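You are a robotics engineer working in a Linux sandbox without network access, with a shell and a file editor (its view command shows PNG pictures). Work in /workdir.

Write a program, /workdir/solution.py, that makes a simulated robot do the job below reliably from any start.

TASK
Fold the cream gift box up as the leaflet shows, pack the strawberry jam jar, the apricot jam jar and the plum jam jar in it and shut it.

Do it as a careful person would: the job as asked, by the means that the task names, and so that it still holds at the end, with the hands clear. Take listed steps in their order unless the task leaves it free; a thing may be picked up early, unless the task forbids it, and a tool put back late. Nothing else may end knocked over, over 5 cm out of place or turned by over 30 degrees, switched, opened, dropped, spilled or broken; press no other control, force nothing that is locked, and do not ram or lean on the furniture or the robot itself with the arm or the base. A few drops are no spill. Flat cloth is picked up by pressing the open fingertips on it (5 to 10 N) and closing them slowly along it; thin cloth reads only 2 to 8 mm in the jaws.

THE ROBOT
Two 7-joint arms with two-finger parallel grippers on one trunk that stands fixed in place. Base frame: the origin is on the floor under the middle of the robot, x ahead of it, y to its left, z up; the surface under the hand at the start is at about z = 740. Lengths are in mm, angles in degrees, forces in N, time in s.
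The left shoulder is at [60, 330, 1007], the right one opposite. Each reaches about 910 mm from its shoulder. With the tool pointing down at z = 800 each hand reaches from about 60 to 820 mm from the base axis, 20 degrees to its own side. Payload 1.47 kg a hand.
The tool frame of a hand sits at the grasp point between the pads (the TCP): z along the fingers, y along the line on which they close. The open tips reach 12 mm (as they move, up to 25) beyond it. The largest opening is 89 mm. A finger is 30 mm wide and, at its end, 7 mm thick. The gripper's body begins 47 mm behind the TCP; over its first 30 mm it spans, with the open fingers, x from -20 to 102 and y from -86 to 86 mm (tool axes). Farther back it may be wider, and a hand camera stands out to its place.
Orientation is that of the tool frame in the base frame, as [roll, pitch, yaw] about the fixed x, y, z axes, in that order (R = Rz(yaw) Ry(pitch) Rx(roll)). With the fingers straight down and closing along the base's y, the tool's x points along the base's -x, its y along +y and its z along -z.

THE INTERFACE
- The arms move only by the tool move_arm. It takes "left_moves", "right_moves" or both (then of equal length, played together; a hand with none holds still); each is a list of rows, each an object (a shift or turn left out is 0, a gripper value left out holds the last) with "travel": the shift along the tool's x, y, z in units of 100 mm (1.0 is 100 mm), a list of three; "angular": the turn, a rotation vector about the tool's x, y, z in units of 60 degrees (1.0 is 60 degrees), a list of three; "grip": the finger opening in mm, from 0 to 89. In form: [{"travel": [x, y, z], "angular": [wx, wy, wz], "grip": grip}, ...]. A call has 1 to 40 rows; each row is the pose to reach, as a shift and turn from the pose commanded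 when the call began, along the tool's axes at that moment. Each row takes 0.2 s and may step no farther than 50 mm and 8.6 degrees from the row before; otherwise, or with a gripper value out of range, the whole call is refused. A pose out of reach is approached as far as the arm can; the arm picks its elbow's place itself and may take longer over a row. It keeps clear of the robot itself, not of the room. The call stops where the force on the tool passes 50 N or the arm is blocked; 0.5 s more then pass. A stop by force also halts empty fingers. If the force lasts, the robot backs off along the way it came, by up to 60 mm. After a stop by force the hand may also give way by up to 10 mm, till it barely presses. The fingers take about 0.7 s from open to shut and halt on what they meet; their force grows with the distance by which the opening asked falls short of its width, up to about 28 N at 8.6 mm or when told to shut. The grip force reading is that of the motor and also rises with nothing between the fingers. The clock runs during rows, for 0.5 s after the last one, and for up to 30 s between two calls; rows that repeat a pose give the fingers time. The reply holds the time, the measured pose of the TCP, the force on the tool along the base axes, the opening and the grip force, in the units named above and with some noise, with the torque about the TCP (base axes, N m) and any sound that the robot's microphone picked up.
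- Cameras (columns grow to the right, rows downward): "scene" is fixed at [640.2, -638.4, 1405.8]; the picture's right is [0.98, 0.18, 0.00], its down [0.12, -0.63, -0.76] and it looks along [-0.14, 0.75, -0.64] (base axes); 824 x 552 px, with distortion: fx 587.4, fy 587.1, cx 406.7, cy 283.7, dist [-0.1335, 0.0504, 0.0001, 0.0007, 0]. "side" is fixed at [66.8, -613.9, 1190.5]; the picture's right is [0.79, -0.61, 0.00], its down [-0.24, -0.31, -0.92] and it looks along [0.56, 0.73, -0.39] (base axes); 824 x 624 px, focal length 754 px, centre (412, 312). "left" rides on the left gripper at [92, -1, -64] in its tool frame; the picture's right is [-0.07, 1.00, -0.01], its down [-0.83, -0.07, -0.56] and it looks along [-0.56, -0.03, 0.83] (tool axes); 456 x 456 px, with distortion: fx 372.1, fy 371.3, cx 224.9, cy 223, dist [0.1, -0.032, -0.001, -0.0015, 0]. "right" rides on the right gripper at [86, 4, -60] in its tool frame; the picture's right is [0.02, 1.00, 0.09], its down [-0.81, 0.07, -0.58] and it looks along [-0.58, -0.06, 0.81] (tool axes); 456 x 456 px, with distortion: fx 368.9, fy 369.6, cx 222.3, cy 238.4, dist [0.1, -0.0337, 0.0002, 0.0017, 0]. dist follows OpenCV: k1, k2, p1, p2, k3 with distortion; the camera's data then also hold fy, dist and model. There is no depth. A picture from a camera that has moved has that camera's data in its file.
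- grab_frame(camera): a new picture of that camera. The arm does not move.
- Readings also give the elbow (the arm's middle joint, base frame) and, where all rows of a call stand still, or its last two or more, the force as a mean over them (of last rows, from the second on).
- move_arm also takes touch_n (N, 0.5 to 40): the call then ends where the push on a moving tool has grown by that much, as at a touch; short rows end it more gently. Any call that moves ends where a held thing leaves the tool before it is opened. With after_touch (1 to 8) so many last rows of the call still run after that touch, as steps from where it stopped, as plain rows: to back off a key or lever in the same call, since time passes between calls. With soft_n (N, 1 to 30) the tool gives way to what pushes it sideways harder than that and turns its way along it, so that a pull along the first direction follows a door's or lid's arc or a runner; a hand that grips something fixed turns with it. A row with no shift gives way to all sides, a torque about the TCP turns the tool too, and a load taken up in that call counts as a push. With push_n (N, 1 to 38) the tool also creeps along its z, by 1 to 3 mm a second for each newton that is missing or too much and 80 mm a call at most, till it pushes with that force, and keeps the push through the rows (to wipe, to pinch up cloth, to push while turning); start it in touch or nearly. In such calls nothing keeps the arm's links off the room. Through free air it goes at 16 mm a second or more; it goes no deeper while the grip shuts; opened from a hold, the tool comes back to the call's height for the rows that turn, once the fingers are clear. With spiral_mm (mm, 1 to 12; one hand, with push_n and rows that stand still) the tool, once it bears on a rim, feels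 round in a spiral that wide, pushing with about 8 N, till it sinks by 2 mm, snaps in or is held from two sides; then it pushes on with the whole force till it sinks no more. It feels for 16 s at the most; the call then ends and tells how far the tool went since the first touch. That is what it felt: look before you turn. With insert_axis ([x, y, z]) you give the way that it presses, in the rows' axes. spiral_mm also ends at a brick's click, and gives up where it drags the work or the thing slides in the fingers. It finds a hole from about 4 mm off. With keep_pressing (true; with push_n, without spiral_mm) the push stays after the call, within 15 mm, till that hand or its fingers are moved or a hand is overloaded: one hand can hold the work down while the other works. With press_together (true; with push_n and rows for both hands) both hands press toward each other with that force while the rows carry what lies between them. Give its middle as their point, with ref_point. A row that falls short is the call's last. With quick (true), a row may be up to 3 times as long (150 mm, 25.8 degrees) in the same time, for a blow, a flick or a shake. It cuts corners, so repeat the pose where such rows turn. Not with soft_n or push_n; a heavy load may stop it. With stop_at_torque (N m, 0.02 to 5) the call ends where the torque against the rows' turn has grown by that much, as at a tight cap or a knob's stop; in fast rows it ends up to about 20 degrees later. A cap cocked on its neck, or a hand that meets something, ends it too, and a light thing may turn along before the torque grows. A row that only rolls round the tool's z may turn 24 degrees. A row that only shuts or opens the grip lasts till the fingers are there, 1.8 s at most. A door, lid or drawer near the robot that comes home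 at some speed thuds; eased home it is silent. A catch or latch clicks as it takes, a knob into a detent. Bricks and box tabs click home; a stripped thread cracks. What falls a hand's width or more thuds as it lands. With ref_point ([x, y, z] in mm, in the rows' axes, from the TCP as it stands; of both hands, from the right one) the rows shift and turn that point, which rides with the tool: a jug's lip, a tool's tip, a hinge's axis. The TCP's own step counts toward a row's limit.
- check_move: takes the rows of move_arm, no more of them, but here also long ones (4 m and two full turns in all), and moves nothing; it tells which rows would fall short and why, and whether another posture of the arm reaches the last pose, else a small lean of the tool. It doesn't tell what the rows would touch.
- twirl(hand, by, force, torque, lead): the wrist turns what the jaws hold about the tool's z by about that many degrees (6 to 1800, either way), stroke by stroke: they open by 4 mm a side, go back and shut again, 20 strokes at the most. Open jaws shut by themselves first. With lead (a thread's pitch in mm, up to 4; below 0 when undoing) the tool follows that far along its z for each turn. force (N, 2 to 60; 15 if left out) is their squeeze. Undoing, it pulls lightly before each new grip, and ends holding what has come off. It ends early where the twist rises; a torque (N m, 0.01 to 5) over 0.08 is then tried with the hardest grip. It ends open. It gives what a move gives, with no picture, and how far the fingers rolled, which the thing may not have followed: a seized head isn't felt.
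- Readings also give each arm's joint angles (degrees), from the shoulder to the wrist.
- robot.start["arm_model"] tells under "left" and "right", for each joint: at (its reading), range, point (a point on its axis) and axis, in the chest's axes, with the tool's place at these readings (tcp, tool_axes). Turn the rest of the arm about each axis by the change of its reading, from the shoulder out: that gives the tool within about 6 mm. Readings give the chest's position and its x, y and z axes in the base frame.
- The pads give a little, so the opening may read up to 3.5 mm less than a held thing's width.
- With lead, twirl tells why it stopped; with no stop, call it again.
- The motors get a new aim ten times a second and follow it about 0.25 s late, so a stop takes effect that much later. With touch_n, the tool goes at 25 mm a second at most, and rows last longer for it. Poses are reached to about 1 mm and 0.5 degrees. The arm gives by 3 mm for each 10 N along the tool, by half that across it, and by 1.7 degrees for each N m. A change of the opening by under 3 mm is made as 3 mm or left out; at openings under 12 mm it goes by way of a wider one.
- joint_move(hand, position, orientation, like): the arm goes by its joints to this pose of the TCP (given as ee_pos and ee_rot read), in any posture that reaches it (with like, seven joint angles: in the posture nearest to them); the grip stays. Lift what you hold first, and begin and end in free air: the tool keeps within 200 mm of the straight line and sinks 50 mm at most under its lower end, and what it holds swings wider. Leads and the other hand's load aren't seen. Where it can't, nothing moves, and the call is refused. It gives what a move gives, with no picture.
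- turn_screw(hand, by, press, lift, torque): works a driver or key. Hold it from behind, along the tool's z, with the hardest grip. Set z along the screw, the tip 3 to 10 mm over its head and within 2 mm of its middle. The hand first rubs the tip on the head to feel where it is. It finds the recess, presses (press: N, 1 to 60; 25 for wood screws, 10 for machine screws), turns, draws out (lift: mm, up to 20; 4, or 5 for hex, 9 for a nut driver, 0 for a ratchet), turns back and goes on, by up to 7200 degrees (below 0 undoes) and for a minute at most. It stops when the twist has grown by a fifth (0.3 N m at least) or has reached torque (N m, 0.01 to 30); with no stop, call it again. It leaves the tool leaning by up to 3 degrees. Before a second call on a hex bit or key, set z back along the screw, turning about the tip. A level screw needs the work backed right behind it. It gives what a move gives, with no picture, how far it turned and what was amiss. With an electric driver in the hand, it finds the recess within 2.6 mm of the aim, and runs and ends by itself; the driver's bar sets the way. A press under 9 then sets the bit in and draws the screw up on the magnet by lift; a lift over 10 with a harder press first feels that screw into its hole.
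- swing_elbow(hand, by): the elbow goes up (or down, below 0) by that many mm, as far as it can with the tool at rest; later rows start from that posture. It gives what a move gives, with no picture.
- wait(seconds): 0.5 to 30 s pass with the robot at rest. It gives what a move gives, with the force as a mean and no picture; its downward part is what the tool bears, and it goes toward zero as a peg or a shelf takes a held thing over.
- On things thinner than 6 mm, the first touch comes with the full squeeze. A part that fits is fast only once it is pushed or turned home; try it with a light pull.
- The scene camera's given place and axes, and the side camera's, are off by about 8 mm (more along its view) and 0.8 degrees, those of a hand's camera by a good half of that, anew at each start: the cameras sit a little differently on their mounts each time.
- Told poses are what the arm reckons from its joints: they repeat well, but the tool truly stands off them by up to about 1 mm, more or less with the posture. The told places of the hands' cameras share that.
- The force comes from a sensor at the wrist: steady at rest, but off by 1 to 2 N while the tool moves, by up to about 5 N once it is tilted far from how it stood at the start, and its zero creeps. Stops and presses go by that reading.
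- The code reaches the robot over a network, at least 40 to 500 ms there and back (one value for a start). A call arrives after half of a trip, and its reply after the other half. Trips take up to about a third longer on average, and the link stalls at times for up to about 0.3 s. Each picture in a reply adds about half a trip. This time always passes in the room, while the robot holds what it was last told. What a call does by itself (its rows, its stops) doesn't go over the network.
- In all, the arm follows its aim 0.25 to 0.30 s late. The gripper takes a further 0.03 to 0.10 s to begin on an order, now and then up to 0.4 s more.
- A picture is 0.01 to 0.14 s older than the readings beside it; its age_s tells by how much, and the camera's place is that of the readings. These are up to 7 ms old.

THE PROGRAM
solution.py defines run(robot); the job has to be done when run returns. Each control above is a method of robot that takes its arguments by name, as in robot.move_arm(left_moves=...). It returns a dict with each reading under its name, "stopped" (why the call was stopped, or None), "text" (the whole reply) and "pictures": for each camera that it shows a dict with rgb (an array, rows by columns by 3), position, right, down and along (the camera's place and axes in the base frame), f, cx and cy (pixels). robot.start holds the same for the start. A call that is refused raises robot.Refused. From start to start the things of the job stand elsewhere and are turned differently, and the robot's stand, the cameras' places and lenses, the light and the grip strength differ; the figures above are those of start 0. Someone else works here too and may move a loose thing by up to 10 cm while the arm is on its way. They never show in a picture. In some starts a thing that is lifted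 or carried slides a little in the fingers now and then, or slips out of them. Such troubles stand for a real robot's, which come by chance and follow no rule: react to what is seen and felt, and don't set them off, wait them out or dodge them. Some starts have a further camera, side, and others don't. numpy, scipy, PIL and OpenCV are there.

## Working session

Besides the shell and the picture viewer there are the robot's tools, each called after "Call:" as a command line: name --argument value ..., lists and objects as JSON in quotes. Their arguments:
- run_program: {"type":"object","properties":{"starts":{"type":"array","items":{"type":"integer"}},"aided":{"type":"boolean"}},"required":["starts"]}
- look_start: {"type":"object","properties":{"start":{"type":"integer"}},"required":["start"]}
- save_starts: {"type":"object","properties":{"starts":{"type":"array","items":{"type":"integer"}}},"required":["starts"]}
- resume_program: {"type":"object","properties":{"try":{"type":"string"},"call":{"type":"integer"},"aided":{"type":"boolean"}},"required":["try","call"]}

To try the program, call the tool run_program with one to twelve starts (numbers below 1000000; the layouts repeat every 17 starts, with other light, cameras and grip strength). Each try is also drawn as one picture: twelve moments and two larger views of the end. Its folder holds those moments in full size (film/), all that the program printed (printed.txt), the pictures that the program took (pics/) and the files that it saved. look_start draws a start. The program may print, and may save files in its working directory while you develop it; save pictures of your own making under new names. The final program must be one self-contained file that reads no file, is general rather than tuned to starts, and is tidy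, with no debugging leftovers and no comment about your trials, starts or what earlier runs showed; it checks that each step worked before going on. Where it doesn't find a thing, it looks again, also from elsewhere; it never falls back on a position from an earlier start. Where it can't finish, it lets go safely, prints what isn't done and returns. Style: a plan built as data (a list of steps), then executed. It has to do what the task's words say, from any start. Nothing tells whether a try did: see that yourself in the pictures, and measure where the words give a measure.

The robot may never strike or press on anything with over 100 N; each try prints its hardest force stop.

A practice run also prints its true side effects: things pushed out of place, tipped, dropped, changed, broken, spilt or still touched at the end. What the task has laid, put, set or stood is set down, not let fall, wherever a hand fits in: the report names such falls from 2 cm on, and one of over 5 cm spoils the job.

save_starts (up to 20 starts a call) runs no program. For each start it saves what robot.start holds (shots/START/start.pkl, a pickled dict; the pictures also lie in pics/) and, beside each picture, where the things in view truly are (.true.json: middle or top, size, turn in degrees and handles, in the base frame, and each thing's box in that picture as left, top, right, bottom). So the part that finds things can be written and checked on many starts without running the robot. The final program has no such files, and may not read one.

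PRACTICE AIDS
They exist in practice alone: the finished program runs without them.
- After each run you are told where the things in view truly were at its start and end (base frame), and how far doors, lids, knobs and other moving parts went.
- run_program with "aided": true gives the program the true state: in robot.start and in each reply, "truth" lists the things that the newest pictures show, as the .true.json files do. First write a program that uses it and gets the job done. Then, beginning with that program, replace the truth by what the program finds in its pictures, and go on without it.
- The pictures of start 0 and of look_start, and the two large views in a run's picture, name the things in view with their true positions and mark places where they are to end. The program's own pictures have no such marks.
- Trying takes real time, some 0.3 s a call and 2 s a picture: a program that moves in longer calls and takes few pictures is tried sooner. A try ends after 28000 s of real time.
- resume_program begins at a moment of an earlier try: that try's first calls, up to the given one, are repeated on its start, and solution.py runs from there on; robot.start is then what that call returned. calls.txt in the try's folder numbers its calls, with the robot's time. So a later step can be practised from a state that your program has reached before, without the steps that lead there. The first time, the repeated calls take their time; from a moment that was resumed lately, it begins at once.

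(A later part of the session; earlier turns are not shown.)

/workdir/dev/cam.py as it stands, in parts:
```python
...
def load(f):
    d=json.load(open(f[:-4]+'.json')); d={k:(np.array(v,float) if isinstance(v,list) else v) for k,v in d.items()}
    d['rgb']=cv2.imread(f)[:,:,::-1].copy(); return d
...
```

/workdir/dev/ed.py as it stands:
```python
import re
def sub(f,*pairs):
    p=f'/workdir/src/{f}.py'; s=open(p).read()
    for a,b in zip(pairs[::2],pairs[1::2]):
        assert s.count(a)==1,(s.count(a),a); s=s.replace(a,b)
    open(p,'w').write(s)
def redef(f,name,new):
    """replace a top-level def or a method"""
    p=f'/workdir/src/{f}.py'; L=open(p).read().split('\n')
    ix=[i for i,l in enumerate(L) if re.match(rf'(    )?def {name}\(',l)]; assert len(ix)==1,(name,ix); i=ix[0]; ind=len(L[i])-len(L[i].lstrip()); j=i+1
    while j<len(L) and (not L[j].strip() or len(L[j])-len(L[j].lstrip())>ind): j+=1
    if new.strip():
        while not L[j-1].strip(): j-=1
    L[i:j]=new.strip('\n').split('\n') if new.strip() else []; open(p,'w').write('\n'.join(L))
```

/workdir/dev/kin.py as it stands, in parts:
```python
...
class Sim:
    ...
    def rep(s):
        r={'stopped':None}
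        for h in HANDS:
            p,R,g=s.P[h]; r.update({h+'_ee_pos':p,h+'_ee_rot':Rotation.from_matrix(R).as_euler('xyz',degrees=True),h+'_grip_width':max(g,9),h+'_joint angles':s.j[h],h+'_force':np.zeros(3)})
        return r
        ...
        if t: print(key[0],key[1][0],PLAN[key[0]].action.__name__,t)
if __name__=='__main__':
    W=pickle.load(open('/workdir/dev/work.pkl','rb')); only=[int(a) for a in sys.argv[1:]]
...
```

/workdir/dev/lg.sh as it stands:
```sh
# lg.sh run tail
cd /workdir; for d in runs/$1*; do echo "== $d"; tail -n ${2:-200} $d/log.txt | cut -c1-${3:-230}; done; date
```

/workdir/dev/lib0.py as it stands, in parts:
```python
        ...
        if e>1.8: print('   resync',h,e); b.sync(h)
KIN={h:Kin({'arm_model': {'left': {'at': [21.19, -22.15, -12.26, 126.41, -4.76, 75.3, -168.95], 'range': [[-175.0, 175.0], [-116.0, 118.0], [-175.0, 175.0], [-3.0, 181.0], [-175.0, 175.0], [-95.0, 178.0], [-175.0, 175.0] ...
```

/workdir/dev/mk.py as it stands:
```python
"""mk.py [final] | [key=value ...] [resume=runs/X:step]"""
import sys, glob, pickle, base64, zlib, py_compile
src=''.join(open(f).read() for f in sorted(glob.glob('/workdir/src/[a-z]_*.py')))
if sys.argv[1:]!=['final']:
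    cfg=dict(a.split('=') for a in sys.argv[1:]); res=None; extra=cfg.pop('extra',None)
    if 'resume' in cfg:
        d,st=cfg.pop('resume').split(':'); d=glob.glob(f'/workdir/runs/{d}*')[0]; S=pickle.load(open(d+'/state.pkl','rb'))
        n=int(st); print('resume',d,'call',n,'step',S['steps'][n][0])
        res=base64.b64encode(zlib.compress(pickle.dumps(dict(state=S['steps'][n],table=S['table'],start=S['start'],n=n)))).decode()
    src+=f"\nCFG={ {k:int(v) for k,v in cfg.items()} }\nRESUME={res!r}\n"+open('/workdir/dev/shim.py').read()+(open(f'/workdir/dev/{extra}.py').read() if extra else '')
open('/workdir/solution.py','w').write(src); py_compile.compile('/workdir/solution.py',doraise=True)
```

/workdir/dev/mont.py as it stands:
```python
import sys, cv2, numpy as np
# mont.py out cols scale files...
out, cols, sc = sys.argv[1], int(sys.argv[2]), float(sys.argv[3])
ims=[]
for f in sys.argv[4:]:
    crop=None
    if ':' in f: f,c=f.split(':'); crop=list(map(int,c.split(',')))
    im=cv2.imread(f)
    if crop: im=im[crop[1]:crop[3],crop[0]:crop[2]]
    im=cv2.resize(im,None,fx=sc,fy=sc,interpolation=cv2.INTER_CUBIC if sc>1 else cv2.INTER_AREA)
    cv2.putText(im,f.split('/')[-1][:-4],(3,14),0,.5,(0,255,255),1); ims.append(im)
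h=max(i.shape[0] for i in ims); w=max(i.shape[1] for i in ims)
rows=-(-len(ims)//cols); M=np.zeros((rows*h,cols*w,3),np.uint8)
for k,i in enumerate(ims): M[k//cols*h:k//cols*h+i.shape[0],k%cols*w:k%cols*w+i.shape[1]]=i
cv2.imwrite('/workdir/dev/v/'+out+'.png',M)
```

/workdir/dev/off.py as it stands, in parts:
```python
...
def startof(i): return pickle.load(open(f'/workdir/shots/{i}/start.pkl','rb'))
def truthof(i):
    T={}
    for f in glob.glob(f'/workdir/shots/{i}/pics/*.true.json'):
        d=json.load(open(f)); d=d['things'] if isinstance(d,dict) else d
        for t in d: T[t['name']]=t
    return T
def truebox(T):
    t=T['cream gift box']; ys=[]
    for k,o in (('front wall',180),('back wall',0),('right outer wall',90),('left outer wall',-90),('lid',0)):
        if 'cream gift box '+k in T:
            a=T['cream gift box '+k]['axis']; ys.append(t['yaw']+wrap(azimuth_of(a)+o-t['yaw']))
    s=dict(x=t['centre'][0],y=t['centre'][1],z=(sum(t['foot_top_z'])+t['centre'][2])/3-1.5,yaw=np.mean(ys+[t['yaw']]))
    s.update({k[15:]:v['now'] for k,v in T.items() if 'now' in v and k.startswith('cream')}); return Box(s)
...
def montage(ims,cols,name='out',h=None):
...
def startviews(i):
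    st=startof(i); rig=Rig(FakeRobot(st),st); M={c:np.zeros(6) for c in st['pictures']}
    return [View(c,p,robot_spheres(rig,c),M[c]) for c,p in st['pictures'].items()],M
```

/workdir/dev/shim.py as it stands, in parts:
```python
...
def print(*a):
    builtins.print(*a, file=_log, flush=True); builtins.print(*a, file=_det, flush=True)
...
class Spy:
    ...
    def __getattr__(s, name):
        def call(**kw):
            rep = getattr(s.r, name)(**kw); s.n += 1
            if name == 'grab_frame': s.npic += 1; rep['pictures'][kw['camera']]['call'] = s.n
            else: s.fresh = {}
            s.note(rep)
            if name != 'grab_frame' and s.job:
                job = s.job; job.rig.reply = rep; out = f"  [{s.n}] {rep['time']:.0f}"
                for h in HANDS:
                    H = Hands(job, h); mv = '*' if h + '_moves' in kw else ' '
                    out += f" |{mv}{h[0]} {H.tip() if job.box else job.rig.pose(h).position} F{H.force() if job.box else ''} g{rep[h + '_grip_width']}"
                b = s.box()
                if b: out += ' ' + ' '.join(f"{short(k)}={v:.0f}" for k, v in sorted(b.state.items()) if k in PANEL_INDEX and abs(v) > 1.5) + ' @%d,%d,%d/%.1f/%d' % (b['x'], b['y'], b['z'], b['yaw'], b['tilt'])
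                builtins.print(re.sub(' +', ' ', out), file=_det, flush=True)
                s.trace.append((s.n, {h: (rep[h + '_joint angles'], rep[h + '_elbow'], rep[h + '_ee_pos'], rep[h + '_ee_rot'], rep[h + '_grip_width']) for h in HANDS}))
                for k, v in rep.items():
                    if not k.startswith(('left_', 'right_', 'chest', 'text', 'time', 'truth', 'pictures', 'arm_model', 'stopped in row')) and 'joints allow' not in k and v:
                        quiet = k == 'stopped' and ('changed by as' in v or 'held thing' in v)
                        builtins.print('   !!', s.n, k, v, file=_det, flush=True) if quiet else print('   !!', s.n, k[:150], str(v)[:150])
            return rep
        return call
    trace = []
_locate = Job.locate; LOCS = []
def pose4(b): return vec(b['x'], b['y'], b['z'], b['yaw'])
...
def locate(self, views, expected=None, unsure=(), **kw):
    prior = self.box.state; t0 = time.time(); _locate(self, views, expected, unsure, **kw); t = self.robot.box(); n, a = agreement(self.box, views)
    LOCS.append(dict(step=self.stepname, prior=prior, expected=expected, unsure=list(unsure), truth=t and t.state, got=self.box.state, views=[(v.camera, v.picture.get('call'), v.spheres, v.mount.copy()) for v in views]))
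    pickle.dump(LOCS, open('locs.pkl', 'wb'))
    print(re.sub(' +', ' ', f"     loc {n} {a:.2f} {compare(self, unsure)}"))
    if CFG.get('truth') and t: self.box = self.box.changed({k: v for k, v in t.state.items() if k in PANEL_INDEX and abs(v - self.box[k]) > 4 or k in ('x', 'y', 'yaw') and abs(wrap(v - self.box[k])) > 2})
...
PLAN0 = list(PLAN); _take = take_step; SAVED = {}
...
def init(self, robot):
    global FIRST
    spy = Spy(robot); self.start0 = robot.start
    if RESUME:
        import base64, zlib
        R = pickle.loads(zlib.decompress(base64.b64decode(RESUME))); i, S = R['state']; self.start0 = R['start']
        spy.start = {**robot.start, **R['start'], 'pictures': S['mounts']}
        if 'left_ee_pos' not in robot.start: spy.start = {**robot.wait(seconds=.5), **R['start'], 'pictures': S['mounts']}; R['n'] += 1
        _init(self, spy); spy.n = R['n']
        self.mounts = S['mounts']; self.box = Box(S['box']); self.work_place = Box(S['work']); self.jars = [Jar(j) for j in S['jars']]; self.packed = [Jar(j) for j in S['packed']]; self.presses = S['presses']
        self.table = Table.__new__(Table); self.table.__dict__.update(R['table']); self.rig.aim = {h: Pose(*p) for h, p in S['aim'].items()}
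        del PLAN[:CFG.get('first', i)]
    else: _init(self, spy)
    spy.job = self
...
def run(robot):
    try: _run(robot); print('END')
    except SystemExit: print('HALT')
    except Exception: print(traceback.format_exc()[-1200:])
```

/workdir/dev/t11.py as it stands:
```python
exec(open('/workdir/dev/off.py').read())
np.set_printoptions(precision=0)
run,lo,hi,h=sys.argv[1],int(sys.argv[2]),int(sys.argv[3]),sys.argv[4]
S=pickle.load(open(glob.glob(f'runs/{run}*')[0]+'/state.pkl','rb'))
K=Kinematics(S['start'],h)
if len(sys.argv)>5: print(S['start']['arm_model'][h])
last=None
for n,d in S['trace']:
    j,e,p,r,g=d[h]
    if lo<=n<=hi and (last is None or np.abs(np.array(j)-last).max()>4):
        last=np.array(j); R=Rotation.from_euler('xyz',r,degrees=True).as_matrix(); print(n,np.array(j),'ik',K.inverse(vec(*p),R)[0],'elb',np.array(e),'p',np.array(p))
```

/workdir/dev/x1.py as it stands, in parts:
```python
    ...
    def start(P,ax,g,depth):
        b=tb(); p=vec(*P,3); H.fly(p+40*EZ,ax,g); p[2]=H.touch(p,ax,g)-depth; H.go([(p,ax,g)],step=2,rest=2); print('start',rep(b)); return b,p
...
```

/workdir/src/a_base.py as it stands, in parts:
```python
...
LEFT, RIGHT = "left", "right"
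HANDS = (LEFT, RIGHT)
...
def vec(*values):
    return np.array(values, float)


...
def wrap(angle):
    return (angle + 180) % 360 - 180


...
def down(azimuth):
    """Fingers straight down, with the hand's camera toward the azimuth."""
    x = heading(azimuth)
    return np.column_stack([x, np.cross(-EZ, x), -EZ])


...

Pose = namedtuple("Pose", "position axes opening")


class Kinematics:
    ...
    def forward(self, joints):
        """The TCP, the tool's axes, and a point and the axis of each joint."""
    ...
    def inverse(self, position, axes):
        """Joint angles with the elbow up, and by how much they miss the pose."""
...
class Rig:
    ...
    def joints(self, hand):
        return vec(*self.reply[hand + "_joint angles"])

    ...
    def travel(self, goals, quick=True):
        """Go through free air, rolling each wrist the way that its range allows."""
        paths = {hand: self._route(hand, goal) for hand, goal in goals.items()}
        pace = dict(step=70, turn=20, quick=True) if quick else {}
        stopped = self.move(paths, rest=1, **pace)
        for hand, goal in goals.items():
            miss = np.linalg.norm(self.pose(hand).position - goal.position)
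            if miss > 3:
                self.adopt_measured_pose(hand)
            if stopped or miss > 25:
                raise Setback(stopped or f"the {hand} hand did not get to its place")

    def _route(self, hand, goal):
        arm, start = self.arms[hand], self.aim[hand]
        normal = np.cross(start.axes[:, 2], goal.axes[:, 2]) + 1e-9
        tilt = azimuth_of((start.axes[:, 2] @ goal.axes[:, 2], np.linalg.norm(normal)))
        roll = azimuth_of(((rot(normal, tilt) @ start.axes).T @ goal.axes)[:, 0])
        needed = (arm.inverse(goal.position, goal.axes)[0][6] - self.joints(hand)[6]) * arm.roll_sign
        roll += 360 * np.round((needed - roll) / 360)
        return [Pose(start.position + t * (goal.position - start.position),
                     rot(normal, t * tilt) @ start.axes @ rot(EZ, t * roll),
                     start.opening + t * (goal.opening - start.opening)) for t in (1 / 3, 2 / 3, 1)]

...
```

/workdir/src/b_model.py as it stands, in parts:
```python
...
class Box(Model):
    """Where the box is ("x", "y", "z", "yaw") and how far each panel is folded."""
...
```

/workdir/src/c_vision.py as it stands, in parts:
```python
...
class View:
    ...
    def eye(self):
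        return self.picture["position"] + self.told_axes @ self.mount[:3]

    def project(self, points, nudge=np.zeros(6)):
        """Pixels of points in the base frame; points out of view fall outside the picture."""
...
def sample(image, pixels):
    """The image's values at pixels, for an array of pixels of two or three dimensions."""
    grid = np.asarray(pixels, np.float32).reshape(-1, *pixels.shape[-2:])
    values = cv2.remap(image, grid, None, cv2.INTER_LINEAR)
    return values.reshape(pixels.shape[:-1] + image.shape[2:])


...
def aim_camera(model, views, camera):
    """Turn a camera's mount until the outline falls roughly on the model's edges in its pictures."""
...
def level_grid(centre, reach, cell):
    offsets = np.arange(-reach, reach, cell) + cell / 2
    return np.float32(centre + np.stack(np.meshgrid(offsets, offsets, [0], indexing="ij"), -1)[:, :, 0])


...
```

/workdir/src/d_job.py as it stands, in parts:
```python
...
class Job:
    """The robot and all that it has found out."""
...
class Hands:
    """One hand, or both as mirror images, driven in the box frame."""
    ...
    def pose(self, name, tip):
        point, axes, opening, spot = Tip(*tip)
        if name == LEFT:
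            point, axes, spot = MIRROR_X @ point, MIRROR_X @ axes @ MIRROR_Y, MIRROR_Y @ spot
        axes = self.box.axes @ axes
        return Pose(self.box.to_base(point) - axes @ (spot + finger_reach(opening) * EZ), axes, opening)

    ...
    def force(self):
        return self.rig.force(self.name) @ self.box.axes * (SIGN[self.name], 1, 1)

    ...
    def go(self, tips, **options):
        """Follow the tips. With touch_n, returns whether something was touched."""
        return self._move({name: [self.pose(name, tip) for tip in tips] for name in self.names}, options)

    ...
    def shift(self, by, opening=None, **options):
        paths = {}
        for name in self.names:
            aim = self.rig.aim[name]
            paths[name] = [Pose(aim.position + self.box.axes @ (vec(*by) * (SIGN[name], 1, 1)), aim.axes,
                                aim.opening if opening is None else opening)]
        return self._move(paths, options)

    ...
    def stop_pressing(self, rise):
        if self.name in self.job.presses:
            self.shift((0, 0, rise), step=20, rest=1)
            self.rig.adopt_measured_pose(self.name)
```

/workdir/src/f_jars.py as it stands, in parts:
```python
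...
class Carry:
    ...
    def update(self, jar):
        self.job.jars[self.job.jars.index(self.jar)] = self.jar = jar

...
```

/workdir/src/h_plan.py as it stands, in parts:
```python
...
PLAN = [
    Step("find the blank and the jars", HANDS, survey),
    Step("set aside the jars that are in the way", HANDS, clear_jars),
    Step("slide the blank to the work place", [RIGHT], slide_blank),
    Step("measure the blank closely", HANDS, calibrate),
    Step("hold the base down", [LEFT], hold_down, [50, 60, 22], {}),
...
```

Call:
resume_program --try "runs/051_start0" --call 106 --aided true

```text
start 0: the program ran to its end; ended at 349 s after 117 calls; force stops 0; side effects: jam box is still touched; picture: runs/054_start0/film.png
truly, at the start (base frame, mm): cream gift box middle [449.0, -71.0, 742.0], turned -92.0 degrees; strawberry jam jar middle [682.0, 112.0, 760.0], turned -90.0 degrees; cream gift box inside top [453.0, -71.0, 743.0], turned -92.0 degrees; apricot jam jar middle [536.0, 233.0, 760.0], turned -123.0 degrees; plum jam jar middle [613.0, 230.0, 760.0], turned 74.0 degrees; cream gift box right outer wall middle [444.0, -194.0, 742.0], turned to -0.0 degrees (shut 90.0, open 0.0); cream gift box right wall top middle [443.0, -226.0, 742.0], turned to 0.0 degrees (shut 90.0, open 0.0); cream gift box right front ear middle [360.0, -183.0, 742.0], turned to -0.0 degrees (shut 90.0, open 0.0); cream gift box right back ear middle [528.0, -189.0, 742.0], turned to 0.0 degrees (shut 90.0, open 0.0); cream gift box front wall middle [364.0, -68.0, 742.0], turned to 0.0 degrees (shut 90.0, open 0.0); cream gift box back wall middle [534.0, -75.0, 742.0], turned to -0.0 degrees (shut 90.0, open 0.0); cream gift box right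 inner wall middle [441.0, -258.0, 742.0], turned to 0.0 degrees (shut 90.0, open 0.0); cream gift box right lid wing middle [615.0, -181.0, 742.0], turned to 0.0 degrees (shut 90.0, open 0.0); cream gift box lid middle [618.0, -78.0, 742.0], turned to -0.0 degrees (shut 90.0, open 0.0); cream gift box left outer wall middle [454.0, 51.0, 742.0], turned to -0.0 degrees (shut 90.0, open 0.0); cream gift box left front ear middle [369.0, 47.0, 742.0], turned to -0.0 degrees (shut 90.0, open 0.0)
truly, at the end (base frame, mm): cream gift box middle [459.0, -15.0, 742.0], turned -90.0 degrees; strawberry jam jar middle [711.0, 139.0, 760.0], turned -87.0 degrees; cream gift box inside top [463.0, -15.0, 743.0], turned -90.0 degrees; apricot jam jar middle [532.0, 316.0, 760.0], turned -112.0 degrees; plum jam jar middle [657.0, 258.0, 760.0], turned 78.0 degrees; cream gift box right outer wall middle [459.0, -137.0, 742.0], turned to 0.0 degrees (shut 90.0, open 0.0); cream gift box front wall middle [405.0, -15.0, 770.0], turned to 95.6 degrees (shut 90.0, open 0.0); cream gift box right front ear middle [390.0, -124.0, 771.0], turned to -40.3 degrees (shut 90.0, open 0.0); cream gift box back wall middle [519.0, -15.0, 771.0], turned to 83.5 degrees (shut 90.0, open 0.0); cream gift box right back ear middle [536.0, -123.0, 767.0], turned to -42.0 degrees (shut 90.0, open 0.0); cream gift box right wall top middle [460.0, -170.0, 742.0], turned to 1.2 degrees (shut 90.0, open 0.0); cream gift box left front ear middle [389.0, 94.0, 771.0], turned to -40.3 degrees (shut 90.0, open 0.0); cream gift box right lid wing middle [528.0, -118.0, 855.0], turned to 0.0 degrees (shut 90.0, open 0.0); cream gift box lid middle [528.0, -15.0, 854.0], turned to 0.5 degrees (shut 90.0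, open 0.0); cream gift box right inner wall middle [460.0, -201.0, 743.0], turned to 1.3 degrees (shut 90.0, open 0.0); cream gift box left inner wall middle [458.0, 172.0, 742.0], turned to 0.2 degrees (shut 90.0, open 0.0)
truly, parts that move: cream gift box right outer wall turns from 90 (shut) to 0 (open) degrees: -0 at the start, -0 to -0 on the way, 0 at the end; cream gift box right wall top turns from 90 (shut) to 0 (open) degrees: 0 at the start, 0 to 1.2 on the way, 1.2 at the end; cream gift box right front ear turns from 90 (shut) to 0 (open) degrees: -0 at the start, -76 to 52.8 on the way, -40.3 at the end; cream gift box right back ear turns from 90 (shut) to 0 (open) degrees: 0 at the start, -78.8 to 45.1 on the way, -42 at the end; cream gift box front wall turns from 90 (shut) to 0 (open) degrees: 0 at the start, 0 to 162 on the way, 95.6 at the end; cream gift box back wall turns from 90 (shut) to 0 (open) degrees: -0 at the start, -0 to 163.2 on the way, 83.5 at the end; cream gift box right inner wall turns from 90 (shut) to 0 (open) degrees: 0 at the start, 0 to 1.3 on the way, 1.3 at the end; cream gift box right lid wing turns from 90 (shut) to 0 (open) degrees: 0 at the start, 0 to 0 on the way, 0 at the end
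```

```bash
cd /workdir && sh dev/lg.sh 054
```

```text
== runs/054_start0
4 [106] t=154 hold the base down
 loc 1093 0.97 err[ 0.1 -0.7 0.1 0. ] 
5 [115] t=163 bend the right back ear up
 loc 863 0.97 err[ 0.9 -0.1 0.1 -0.2] rbe=18(18)
6 [127] t=181 raise the back wall
 loc 792 0.96 err[ 0.4 -0.1 0.1 -0.1] bw=27(27)
7 [138] t=201 bend the right front ear up
 loc 772 0.97 err[ 0.3 -0.4 0.1 0.1] rfe=23
8 [150] t=218 raise the front wall
 loc 743 0.95 err[ 0.6 -0.2 0.1 0.1] fw=30(31)
9 [161] t=240 hold the left side down
 loc 849 0.95 err[ 0.7 -0.5 0.1 0. ] 
10 [172] t=254 fold the back wall upright
 loc 1121 0.87 err[ 0.5 -0.4 0.1 0.1] bw=98(98)
11 [192] t=293 fold the front wall upright
 loc 751 0.88 err[0.7 0.1 0.1 0.3] fw=95(96)
12 [209] t=322 hold the base between the walls
13 [214] t=337 let go of the left side
   !! 218 stopped stopped in row 16 (left hand): the arm was blocked; the commanded pose is now the measured one
   !! 218 hardest press of base, trunk or arm so far 53 N
   !! 218 stops so far 1
   SETBACK stopped in row 16 (left hand): the arm was blocked; the commanded pose is now the measured one
   !! 219 hardest press of base, trunk or arm so far 53 N
   !! 219 stops so far 1
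HALT
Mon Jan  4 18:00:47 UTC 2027
```

```bash
cd /workdir && grep -E '^ \[(17[3-9]|18[0-7]|19[3-9]|20[0-4]|21[0-9])\]' runs/054_start0/detail.txt | sed 's/@.*//; s/\.[0-9]\b//g' | cut -c1-150; python3 dev/t11.py 054 140 220 left;  python3 dev/t11.py 054 150 158 right; python3 dev/mont.py out 2 0.8 $(ls runs/054_start0/pics/*scene.png | tail -1) $(ls runs/054_start0/pics/*side.png | tail -1)
```

```text
 [173] 260 | l [169 1 7] F[-1 -3 27] g89 |*r [150 -20 199] F[-0 -0 0] g30 bw=26 fw=31 rfe=24 
 [174] 263 | l [169 1 7] F[-2 -3 27] g89 |*r [ 33. 268 172. ] F[-0 -0 0] g29 bw=26 fw=31 
 [175] 267 | l [169 0 7] F[-0 -4 28] g89 |*r [ 32 7 179] F[-0 1. 0] g30 bw=100 fw=31 l=12 tf=3 
 [176] 270 | l [169 0 7. ] F[-0 -4 27] g89 |*r [ 1 34 32] F[0 4 1] g0 bw=135 fw=31 
 [177] 272 | l [169 0 7. ] F[-0 -4 27. ] g89 |*r [ 0 32 30] F[0 3 7] g0 bw=139 fw=31 lbe=-5 rbe=-4 
 [178] 274 | l [169 0 7. ] F[-0 -4 27. ] g89 |*r [ 0 30 29] F[1 4 9] g0 bw=142 fw=31 lbe=-11 rbe=-12 
 [179] 276 | l [169 0 7. ] F[-0 -4 26] g89 |*r [ 0 29 27] F[ 2 3 13] g0 bw=145 fw=31 lbe=-19 rbe=-20 
 [180] 277 | l [169 0 7] F[-0 -4 26] g89 |*r [ 0 28 25] F[ 2 2 16] g0 bw=148 fw=31 lbe=-26 rbe=-28 
 [181] 279 | l [169 0 7] F[-0 -4 26] g89 |*r [ 0 27 23] F[ 3 1 21] g0 bw=151 fw=31 lbe=-34 rbe=-35 
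 [182] 281 | l [169 0 7] F[-0 -4 26] g89 |*r [ 0 25 19] F[ 4 -0 25] g0 bw=155 fw=31 lbe=-49 rbe=-49 
 [183] 282 | l [169 1. 7. ] F[-0 -3 27] g89 |*r [ 0 23 14] F[ 5 -3 25] g0 bw=162 fw=31 lbe=-74 rbe=-74 
 [184] 284 | l [169 1. 7. ] F[-0 -3 27] g89 |*r [ 0 23 13] F[ 6 -6 31] g0 bw=163 fw=31 lbe=-79 rbe=-79 
 [185] 286 | l [169 0 7. ] F[-0 -3 27] g89 |*r [-0 24 13. ] F[ 6 -7 38] g0 bw=163 fw=31 lbe=-79 rbe=-79 
 [186] 289 | l [169 0 7] F[-0 -4 27] g90 |*r [ 33 88. 235] F[ 0 -0 0] g30 bw=98 fw=31 lbe=-42 
 [187] 291 | l [169 0 7. ] F[-1 -4 29] g89 |*r [ 60 -100 234] F[-0 -0 0] g59 bw=98 fw=31 lbe=-42 
 [193] 297 | l [169 1 7] F[-0 -4 27] g90 |*r [ -23 -140 89] F[ 0. -0 0] g0 bw=98 fw=31 lbe=-42 rfe=24 
 [194] 302 | l [169 2 7] F[-1. -3 27] g89 |*r [-23 -34 31] F[ 1 -5 4] g0 bw=98 fw=136 lbe=-42 lfe=-2 rfe=2 
 [195] 304 | l [169 2 7] F[-1. -2 26] g89 |*r [-24. -29 27] F[ 3 -7. 8] g0 bw=98 fw=141 lbe=-42 lfe=-8 rfe=-8 
 [196] 306 | l [169 2 7] F[-1. -2 26] g89 |*r [-24 -27 24] F[ 4 -8 11] g0 bw=98 fw=145 lbe=-42 lfe=-17 rfe=-18 
 [197] 308 | l [169 2 7] F[-1 -2 26] g89 |*r [-24. -25 22] F[ 5 -10 15] g0 bw=98 fw=149 lbe=-42 lfe=-27 rfe=-28 
 [198] 309 | l [169 2 7] F[-1. -2 26] g89 |*r [-24 -24 20] F[ 6 -12 19] g0 bw=98 fw=152 lbe=-42 lfe=-36 rfe=-37 
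 [199] 311 | l [169 2 7] F[-1 -2 26] g89 |*r [-24 -22 16] F[ 6 -12. 20] g0 bw=98 fw=157 lbe=-42 lfe=-56 rfe=-56 
 [200] 313 | l [169 2 7] F[-2. -2 26] g89 |*r [-24 -21 13] F[ 7 -9 23] g0 bw=98 fw=161 lbe=-42 lfe=-72 rfe=-72 
 [201] 314 | l [169 2 7] F[-1 -2 26] g89 |*r [-24 -21 13] F[ 9 -11 30] g0 bw=98 fw=161 lbe=-42 lfe=-74 rfe=-74 
 [202] 316 | l [169 2. 7] F[-1 -2 26] g89 |*r [-24 -20 12] F[ 12 -13 40] g0 bw=98 fw=162 lbe=-42 lfe=-76 rfe=-76 
 [203] 319 | l [169 2 7] F[-1 -2 28] g90 |*r [-23 -95 74] F[ 0. -0 0] g0 bw=98 fw=96 lbe=-42 lfe=-40 rfe=-40 
 [204] 321 | l [169 2 7. ] F[-1. -3 28] g89 |*r [ 150 -120 109. ] F[0. 0. 0] g60 bw=98 fw=96 lbe=-42 lfe=-40 rfe=-40 
 [210] 330 | l [168 1. 7. ] F[-2 -2 26] g89 |*r [ 60. -64 84] F[0. 0. 0] g28 fw=96 lbe=-42 lfe=-40 rfe=-40 
 [211] 331 | l [168 1. 7. ] F[-2 -2 27. ] g89 |*r [60 -3 85] F[-0. -0 0] g28 bw=87 fw=96 lbe=-42 lfe=-40 rbe=-42 rfe=-40 
 [212] 333 | l [168 1. 7. ] F[-2 -2 26] g89 |*r [60. -3 7] F[-0. -0 0] g28 bw=84 fw=96 lbe=-42 lfe=-40 rbe=-42 rfe=-40 
 [213] 335 | l [168 1. 7. ] F[-2. -2 26] g89 |*r [60 -3 3. ] F[-0. -0 0] g28 bw=84 fw=96 lbe=-42 lfe=-40 rbe=-42 rfe=-40 
 [214] 337 | l [168 1. 7] F[-2 -2. 26] g89 |*r [60 -3 2] F[ 3 -3 21] g29 bw=84 fw=96 lbe=-42 lfe=-40 rbe=-42 rfe=-40 
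 [215] 338 |*l [169 -4 32] F[-1 -0 0] g85 | r [60 -3 2] F[ 3 -4 22] g29 bw=84 fw=96 lbe=-42 lfe=-40 rbe=-42 rfe=-40 
 [216] 340 |*l [168 0 96] F[-1. -0 0] g85 | r [60 -3 2] F[ 3 -4 23. ] g29 bw=84 fw=96 rbe=-42 rfe=-40 
 [217] 341 |*l [167 -19 96] F[-1 -0 0] g85 | r [60 -3 2] F[ 3 -4 22] g29 bw=84 fw=96 lfe=-40 rbe=-42 rfe=-40 
 [218] 346 |*l [181 -77 106] F[-0 -0 0] g61 | r [60 -2 3. ] F[ 2 -2 8] g28 bw=84 fw=96 lfe=-40 rbe=-42 rfe=-40 
 [219] 347 | l [181 -77 106] F[-0 -0 0] g61 | r [59 -2 3] F[-0 -0. 2] g28 bw=84 fw=96 lfe=-40 rbe=-42 rfe=-40 
140 [ 62.  25. -28. 127.  63.  32.  72.] ik [ 35.  22.   0. 129.  49.  24.  80.] elb [ 159.  196. 1254.] p [458.  25. 767.]
162 [ 64.  19. -31. 129.  55.  34.  79.] ik [ 34.  16.   0. 131.  42.  27.  87.] elb [ 144.  219. 1270.] p [454.  27. 801.]
164 [ 55.   9. -38. 139.  47.  37.  69.] ik [ 17.   7.   0. 140.  40.  34.  73.] elb [ 135.  279. 1290.] p [458. 157. 814.]
165 [ 54.  18. -36. 137.  60.  36.  57.] ik [ 18.  14.   0. 139.  48.  28.  65.] elb [ 162.  242. 1272.] p [457. 158. 766.]
151 [ 26.  -8. -14. 162.  91.  37. 115.] ik [ 12.  -8.   0. 162.  92.  39. 115.] elb [  74. -337. 1304.] p [ 372. -166.  816.]
152 [ 29.   4. -11. 158. 107.  39. 103.] ik [ 17.   4.   0. 158. 107.  38. 103.] elb [ 127. -305. 1296.] p [ 372. -139.  776.]
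153 [ 35.  41. -36. 115.  62.  95. 175.] ik [   3.   34.    0.  117.   48.   80. -176.] elb [ 261. -226. 1200.] p [ 418. -142.  780.]
154 [ 46.  11. -45. 141.  61.  65. 155.] ik [  2.   8.   0. 142.  55.  58. 159.] elb [ 152. -287. 1287.] p [ 403. -175.  819.]
155 [ 46.   5. -48. 141.  53.  66. 160.] ik [ -1.   3.   0. 141.  51.  63. 162.] elb [ 129. -315. 1296.] p [ 402. -195.  849.]
156 [ 50.  -4. -34. 138.  -3.  45. 109.] ik [ 16.  -4.   0. 138.  -0.  45. 107.] elb [  97. -332. 1302.] p [ 454. -216.  871.]
```

View /workdir/dev/v/out.png

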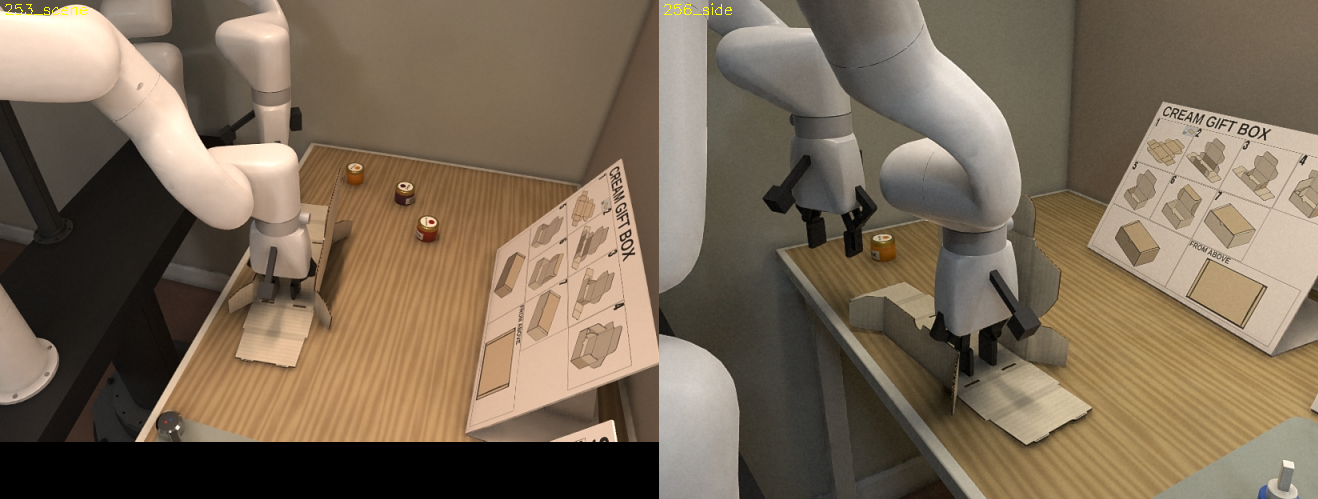

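```bash
cd /workdir && python3 - <<'E'
s=open('dev/shim.py').read()
s=s.replace("    except Exception: print(traceback.format_exc()[-1200:])","    except Exception: print(traceback.format_exc()[-1200:])\n    S = pickle.load(open('state.pkl', 'rb')); S['trace'] = Spy.trace; pickle.dump(S, open('state.pkl', 'wb'))")
s=s.replace("'stopped in row'))","'stopped in row', 'stops so far'))  and (k, str(v)) not in s.said").replace("                        quiet = k","                        if 'so far' in k: s.said.add((k, str(v)))\n                        if 'blocked' in str(v): print('   joints', rep['left_joint angles'], rep['left_elbow'], rep['right_joint angles'])\n                        quiet = k").replace("    trace = []\n","    trace = []; said = set()\n")
open('dev/shim.py','w').write(s)
E
cat > dev/t13.py <<'E'
exec(open('/workdir/dev/off.py').read())
ims=[]
for i in (0,2,11,6):
    V,M=startviews(i); T=truebox(truthof(i))
    for c in M: aim_camera(T,V,c)
    v=[v for v in V if v.camera=='scene'][0]; v2=[v for v in V if v.camera=='side'][0]
    for vv,z in ((v,T['z']),(v,0)):
        g=level_grid(vec(300,500,z),360,2); rgb=sample(vv.rgb,vv.project(g))[::-1,::-1,::-1]; im=np.ascontiguousarray(np.clip(rgb*(1.3 if z else 3),0,255).astype(np.uint8))
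        for y in (400,500,600): cv2.line(im,(180-(y-500)//2,0),(180-(y-500)//2,359),(0,255,255),1)
        cv2.line(im,(0,300),(359,300),(0,255,0),1); cv2.putText(im,f'{i} z={z:.0f}',(3,15),0,.5,(255,255,255)); ims.append(im)
montage(ims,4)
E
python3 dev/t13.py
```

```text
(no output)
```

View /workdir/dev/v/out.png

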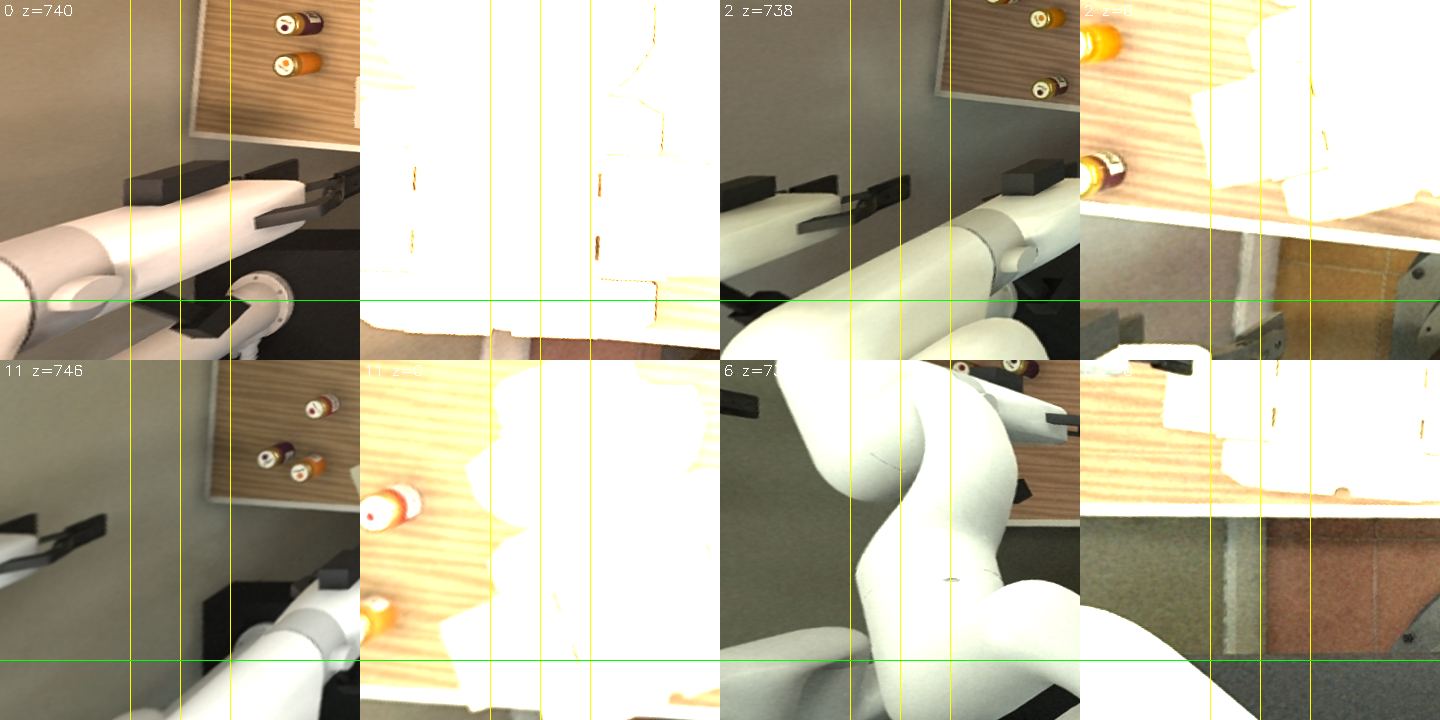

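```bash
cd /workdir/dev && cat > k4.py <<'E'
import kin
from kin import *
RANGE=np.array([[-175.0, 175.0], [-116.0, 118.0], [-175.0, 175.0], [-3.0, 181.0], [-175.0, 175.0], [-95.0, 178.0], [-175.0, 175.0]])
def track7(K,j,p,R):
    j=j.copy()
    for _ in range(25):
        tcp,tool,pts,sp=K.forward(j)
        e=np.r_[p-tcp,300*Rotation.from_matrix(R@tool.T).as_rotvec()]
        if np.linalg.norm(e)<.5: break
        J=np.vstack([np.cross(sp,tcp-pts).T,300*sp.T])
        for _ in range(2):
            s=np.degrees(J.T@np.linalg.solve(J@J.T+30*np.eye(6),e)); J[:,((j>=RANGE[:,1])&(s>0))|((j<=RANGE[:,0])&(s<0))]=0
        j=np.clip(j+s*min(1,6/np.abs(s).max()),*RANGE.T)
    return j,np.linalg.norm(e),pts
kin.track=track7
if __name__=='__main__':
    S=pickle.load(open('/workdir/runs/054_start0/state.pkl','rb')); T=dict(S['trace']); T0=dict(pickle.load(open('/workdir/runs/051_start0/state.pkl','rb'))['trace'])
    sim=Sim(startof(0))
    for h in HANDS:
        j,e,p,r,g=T0[102][h]; sim.j[h]=vec(*j); sim.P[h]=(vec(*p),Rotation.from_euler('xyz',r,degrees=True).as_matrix(),g)
    sim.start.update(sim.rep()); job=Job(sim); job.box=Box(S['steps'][106][1]['box']); ends={i-1:n for n,(i,_) in S['steps'].items()}
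    for i in range(4,14):
        st=PLAN[i]; st.action(Hands(job,*st.hands),*st.arguments); job.locate([],st.folds); h=st.hands[0]
        real=T[max(n for n in T if n<=ends[i])][h][0] if i in ends else None
        print(i,h,sim.j[h],real and np.array(real),sim.K[h].forward(sim.j[h])[2][3])
E
python3 k4.py
```

```text
4 left [ 63.  24. -30. 128.  63.  33.  71.] [ 62.  25. -28. 127.  63.  33.  72.] [ 156.  198. 1256.]
5 right [ 39.  -4. -23. 138.  -2.  46. 108.] [ 37.  -4. -21. 138.  -2.  45. 108.] [  95. -328. 1303.]
6 right [ 25.  -4.  -9. 138.  -1.  45. 107.] [ 22.  -3.  -6. 138.  -0.  45. 106.] [  93. -324. 1303.]
7 right [ 26.  -4. -10. 138.  -1.  46. 107.] [ 21.  -3.  -5. 137.  -0.  46. 106.] [  94. -324. 1303.]
8 right [ 58.  -5. -42. 138.  -5.  46. 110.] [ 50.  -4. -34. 138.  -3.  45. 109.] [  97. -337. 1302.]
9 left [ 55.  19. -37. 138.  62.  36.  55.] [ 53.  20. -35. 137.  62.  36.  56.] [ 162.  238. 1271.]
10 right [ 110.  -35.  -57.  128.  -29.   75. -113.] [  85.  -22.  -39.  129.  -15.   69. -126.] [ 150. -450. 1264.]
11 right [  94.  -43.  -62.  152.  -44.   61. -114.] [  72.  -28.  -41.  155.  -25.   50. -128.] [ 119. -510. 1237.]
12 right [ 67.  22. -33. 130.  22.  33. 108.] [ 47.  20. -14. 129.  10.  32. 116.] [ 146. -202. 1262.]
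13 left [  88.  -26.  -60.  147.  -29.   51. -120.] None [ 103.  435. 1282.]
```

```bash
cd /workdir && python3 - <<'E'
import pickle
print([(i,round(pickle.load(open(f'shots/{i}/start.pkl','rb'))['left_elbow'][1])) for i in (0,17,2,19,11,28,6,23,3,20,4,21)])
E
cat > dev/x2.py <<'E'

def trial(hands):
    job=hands.job; rig=job.rig
    def show(t): print(t,rig.reply['time'],rig.joints(LEFT),rig.reply['left_elbow'],rig.pose(LEFT).position,rig.force(RIGHT))
    def repost(j3):
        like=rig.arms[LEFT].inverse(*rig.aim[LEFT][:2])[0]+vec(-j3,0,j3,0,0,0,0)
        rig.reply=job.robot.joint_move(hand=LEFT,position=rig.reply['left_ee_pos'],orientation=rig.reply['left_ee_rot'],like=like.tolist()); show(f'like {like}'); print(rig.reply['text'][:200] if j3==0 else '')
    hands.stop_pressing(90); hands.shift((0,-20,0)); show('before'); j=rig.joints(LEFT)
    repost(0); repost(20); repost(j[2])
    try:
        hands.go([((170,-20,100),down(-100),60)]); show('turned')
        for k in range(1,12): hands.go([((170+k,-20-6*k,100+k),down(-100),60)]); show(k)
    except Setback: show('blocked')
    raise SystemExit
PLAN[13]=PLAN0[13]=PLAN[13]._replace(action=trial)
E
python3 dev/mk.py truth=1 halt=1 resume=054_start0:214 extra=x2
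```

```text
[(0, 363), (17, 190), (2, 357), (19, 354), (11, 223), (28, 354), (6, 253), (23, 250), (3, 252), (20, 403), (4, 212), (21, 267)]
resume /workdir/runs/054_start0 call 214 step 13
```

Call:
resume_program --try "runs/054_start0" --call 214

```text
start 0: the program ran to its end; ended at 337 s after 0 calls; force stops 0; side effects: jam box is still touched; jam box left inner is still touched; picture: runs/055_start0/film.png
truly, at the start (base frame, mm): cream gift box middle [449.0, -71.0, 742.0], turned -92.0 degrees; strawberry jam jar middle [682.0, 112.0, 760.0], turned -90.0 degrees; cream gift box inside top [453.0, -71.0, 743.0], turned -92.0 degrees; apricot jam jar middle [536.0, 233.0, 760.0], turned -123.0 degrees; plum jam jar middle [613.0, 230.0, 760.0], turned 74.0 degrees; cream gift box right outer wall middle [444.0, -194.0, 742.0], turned to -0.0 degrees (shut 90.0, open 0.0); cream gift box right wall top middle [443.0, -226.0, 742.0], turned to 0.0 degrees (shut 90.0, open 0.0); cream gift box right front ear middle [360.0, -183.0, 742.0], turned to -0.0 degrees (shut 90.0, open 0.0); cream gift box right back ear middle [528.0, -189.0, 742.0], turned to 0.0 degrees (shut 90.0, open 0.0); cream gift box front wall middle [364.0, -68.0, 742.0], turned to 0.0 degrees (shut 90.0, open 0.0); cream gift box back wall middle [534.0, -75.0, 742.0], turned to -0.0 degrees (shut 90.0, open 0.0); cream gift box right inner wall middle [441.0, -258.0, 742.0], turned to 0.0 degrees (shut 90.0, open 0.0); cream gift box right lid wing middle [615.0, -181.0, 742.0], turned to 0.0 degrees (shut 90.0, open 0.0); cream gift box lid middle [618.0, -78.0, 742.0], turned to -0.0 degrees (shut 90.0, open 0.0); cream gift box left outer wall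 middle [454.0, 51.0, 742.0], turned to -0.0 degrees (shut 90.0, open 0.0); cream gift box left front ear middle [369.0, 47.0, 742.0], turned to -0.0 degrees (shut 90.0, open 0.0)
truly, at the end (base frame, mm): cream gift box middle [458.0, -16.0, 742.0], turned -90.0 degrees; strawberry jam jar middle [711.0, 139.0, 760.0], turned -87.0 degrees; cream gift box inside top [462.0, -16.0, 743.0], turned -90.0 degrees; apricot jam jar middle [532.0, 316.0, 760.0], turned -112.0 degrees; plum jam jar middle [657.0, 258.0, 760.0], turned 78.0 degrees; cream gift box left inner wall middle [457.0, 171.0, 742.0], turned to 0.2 degrees (shut 90.0, open 0.0); cream gift box left wall top middle [457.0, 139.0, 742.0], turned to -0.2 degrees (shut 90.0, open 0.0); cream gift box left outer wall middle [458.0, 107.0, 742.0], turned to -0.0 degrees (shut 90.0, open 0.0); cream gift box right outer wall middle [459.0, -138.0, 742.0], turned to 0.0 degrees (shut 90.0, open 0.0); cream gift box front wall middle [404.0, -16.0, 770.0], turned to 95.7 degrees (shut 90.0, open 0.0); cream gift box right front ear middle [389.0, -125.0, 771.0], turned to -40.3 degrees (shut 90.0, open 0.0); cream gift box back wall middle [518.0, -16.0, 771.0], turned to 83.6 degrees (shut 90.0, open 0.0); cream gift box right back ear middle [535.0, -124.0, 767.0], turned to -42.0 degrees (shut 90.0, open 0.0); cream gift box left front ear middle [388.0, 93.0, 771.0], turned to -40.3 degrees (shut 90.0, open 0.0); cream gift box right wall top middle [459.0, -171.0, 742.0], turned to 1.2 degrees (shut 90.0, open 0.0); cream gift box left back ear middle [534.0, 93.0, 767.0], turned to -42.0 degrees (shut 90.0, open 0.0)
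truly, parts that move: cream gift box right outer wall turns from 90 (shut) to 0 (open) degrees: -0 at the start, -0 to -0 on the way, 0 at the end; cream gift box right wall top turns from 90 (shut) to 0 (open) degrees: 0 at the start, 0 to 1.2 on the way, 1.2 at the end; cream gift box right front ear turns from 90 (shut) to 0 (open) degrees: -0 at the start, -76 to 52.8 on the way, -40.3 at the end; cream gift box right back ear turns from 90 (shut) to 0 (open) degrees: 0 at the start, -78.8 to 45.1 on the way, -42 at the end; cream gift box front wall turns from 90 (shut) to 0 (open) degrees: 0 at the start, 0 to 162 on the way, 95.7 at the end; cream gift box back wall turns from 90 (shut) to 0 (open) degrees: -0 at the start, -0 to 163.2 on the way, 83.6 at the end; cream gift box right inner wall turns from 90 (shut) to 0 (open) degrees: 0 at the start, 0 to 0 on the way, -0 at the end; cream gift box right lid wing turns from 90 (shut) to 0 (open) degrees: 0 at the start, 0 to 0 on the way, 0 at the end
```

```bash
cd /workdir && sh dev/lg.sh 055 | sed 's/  */ /g'
```

```text
== runs/055_start0
13 [214] t=337 let go of the left side
Traceback (most recent call last):
 File "solution.py", line 1623, in run
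 try: _run(robot); print('END')
 ~~~~^^^^^^^
 File "solution.py", line 1528, in run
 take_step(job, step)
 ~~~~~~~~~^^^^^^^^^^^
 File "solution.py", line 1599, in take_step
 try: _take(job, step)
 ~~~~~^^^^^^^^^^^
 File "solution.py", line 1517, in take_step
 step.action(Hands(job, *step.hands), *step.arguments)
 ~~~~~~~~~~~^^^^^^^^^^^^^^^^^^^^^^^^^^^^^^^^^^^^^^^^^^
TypeError: trial() takes 1 positional argument but 2 were given

Mon Jan 4 18:07:22 UTC 2027
```

```bash
cd /workdir && cat > /tmp/e.py <<'E'
import sys; sys.path.insert(0,'/workdir/dev')
from ed import *
sub('a_base','''        paths = {hand: self._route(hand, goal) for hand, goal in goals.items()}
''','''        for hand in goals if quick else ():
            self.raise_elbow(hand)
        paths = {hand: self._route(hand, goal) for hand, goal in goals.items()}
''','''    def _route(self''','''    def raise_elbow(self, hand):
        """Undo the elbow's sideways drift, which would take it to the wall. The tool stays where it is."""
        (position, axes, _), joints = self.aim[hand], self.joints(hand)
        upright = joints + wrap(self.arms[hand].inverse(position, axes)[0] - joints)
        if abs(joints[2]) > ELBOW_DRIFT[hand] and abs(upright[6]) < 170 and joints[5] > 5:
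            try:
                self.reply = self.robot.joint_move(
                    hand=hand, position=position.tolist(), like=upright.tolist(),
                    orientation=Rotation.from_matrix(axes).as_euler("xyz", degrees=True).tolist())
            except self.robot.Refused:
                pass

    def _route(self''','''Pose = namedtuple("Pose", "position axes opening")
''','''Pose = namedtuple("Pose", "position axes opening")
ELBOW_DRIFT = {LEFT: 10, RIGHT: 25}
''')
s=open('/workdir/dev/shim.py').read()
s=s.replace("                s.trace.append(","""                if name == 'joint_move': builtins.print('   JM', vec(*s.trace[-1][1][kw['hand']][0]) if s.trace else '', vec(*rep[kw['hand'] + '_joint angles']), file=_det)
                if rep['left_elbow'][1] > 350 and 'left_moves' in kw: print('   !! elbow', s.n, rep['left_elbow'])
                if any(rep[h + '_joint angles'][5] < 3 and h + '_moves' in kw for h in HANDS): print('   !! J6', s.n)
                s.trace.append(""")
open('/workdir/dev/shim.py','w').write(s)
E
python3 /tmp/e.py; python3 dev/mk.py truth=1 halt=1 resume=054_start0:214
```

```text
resume /workdir/runs/054_start0 call 214 step 13
```

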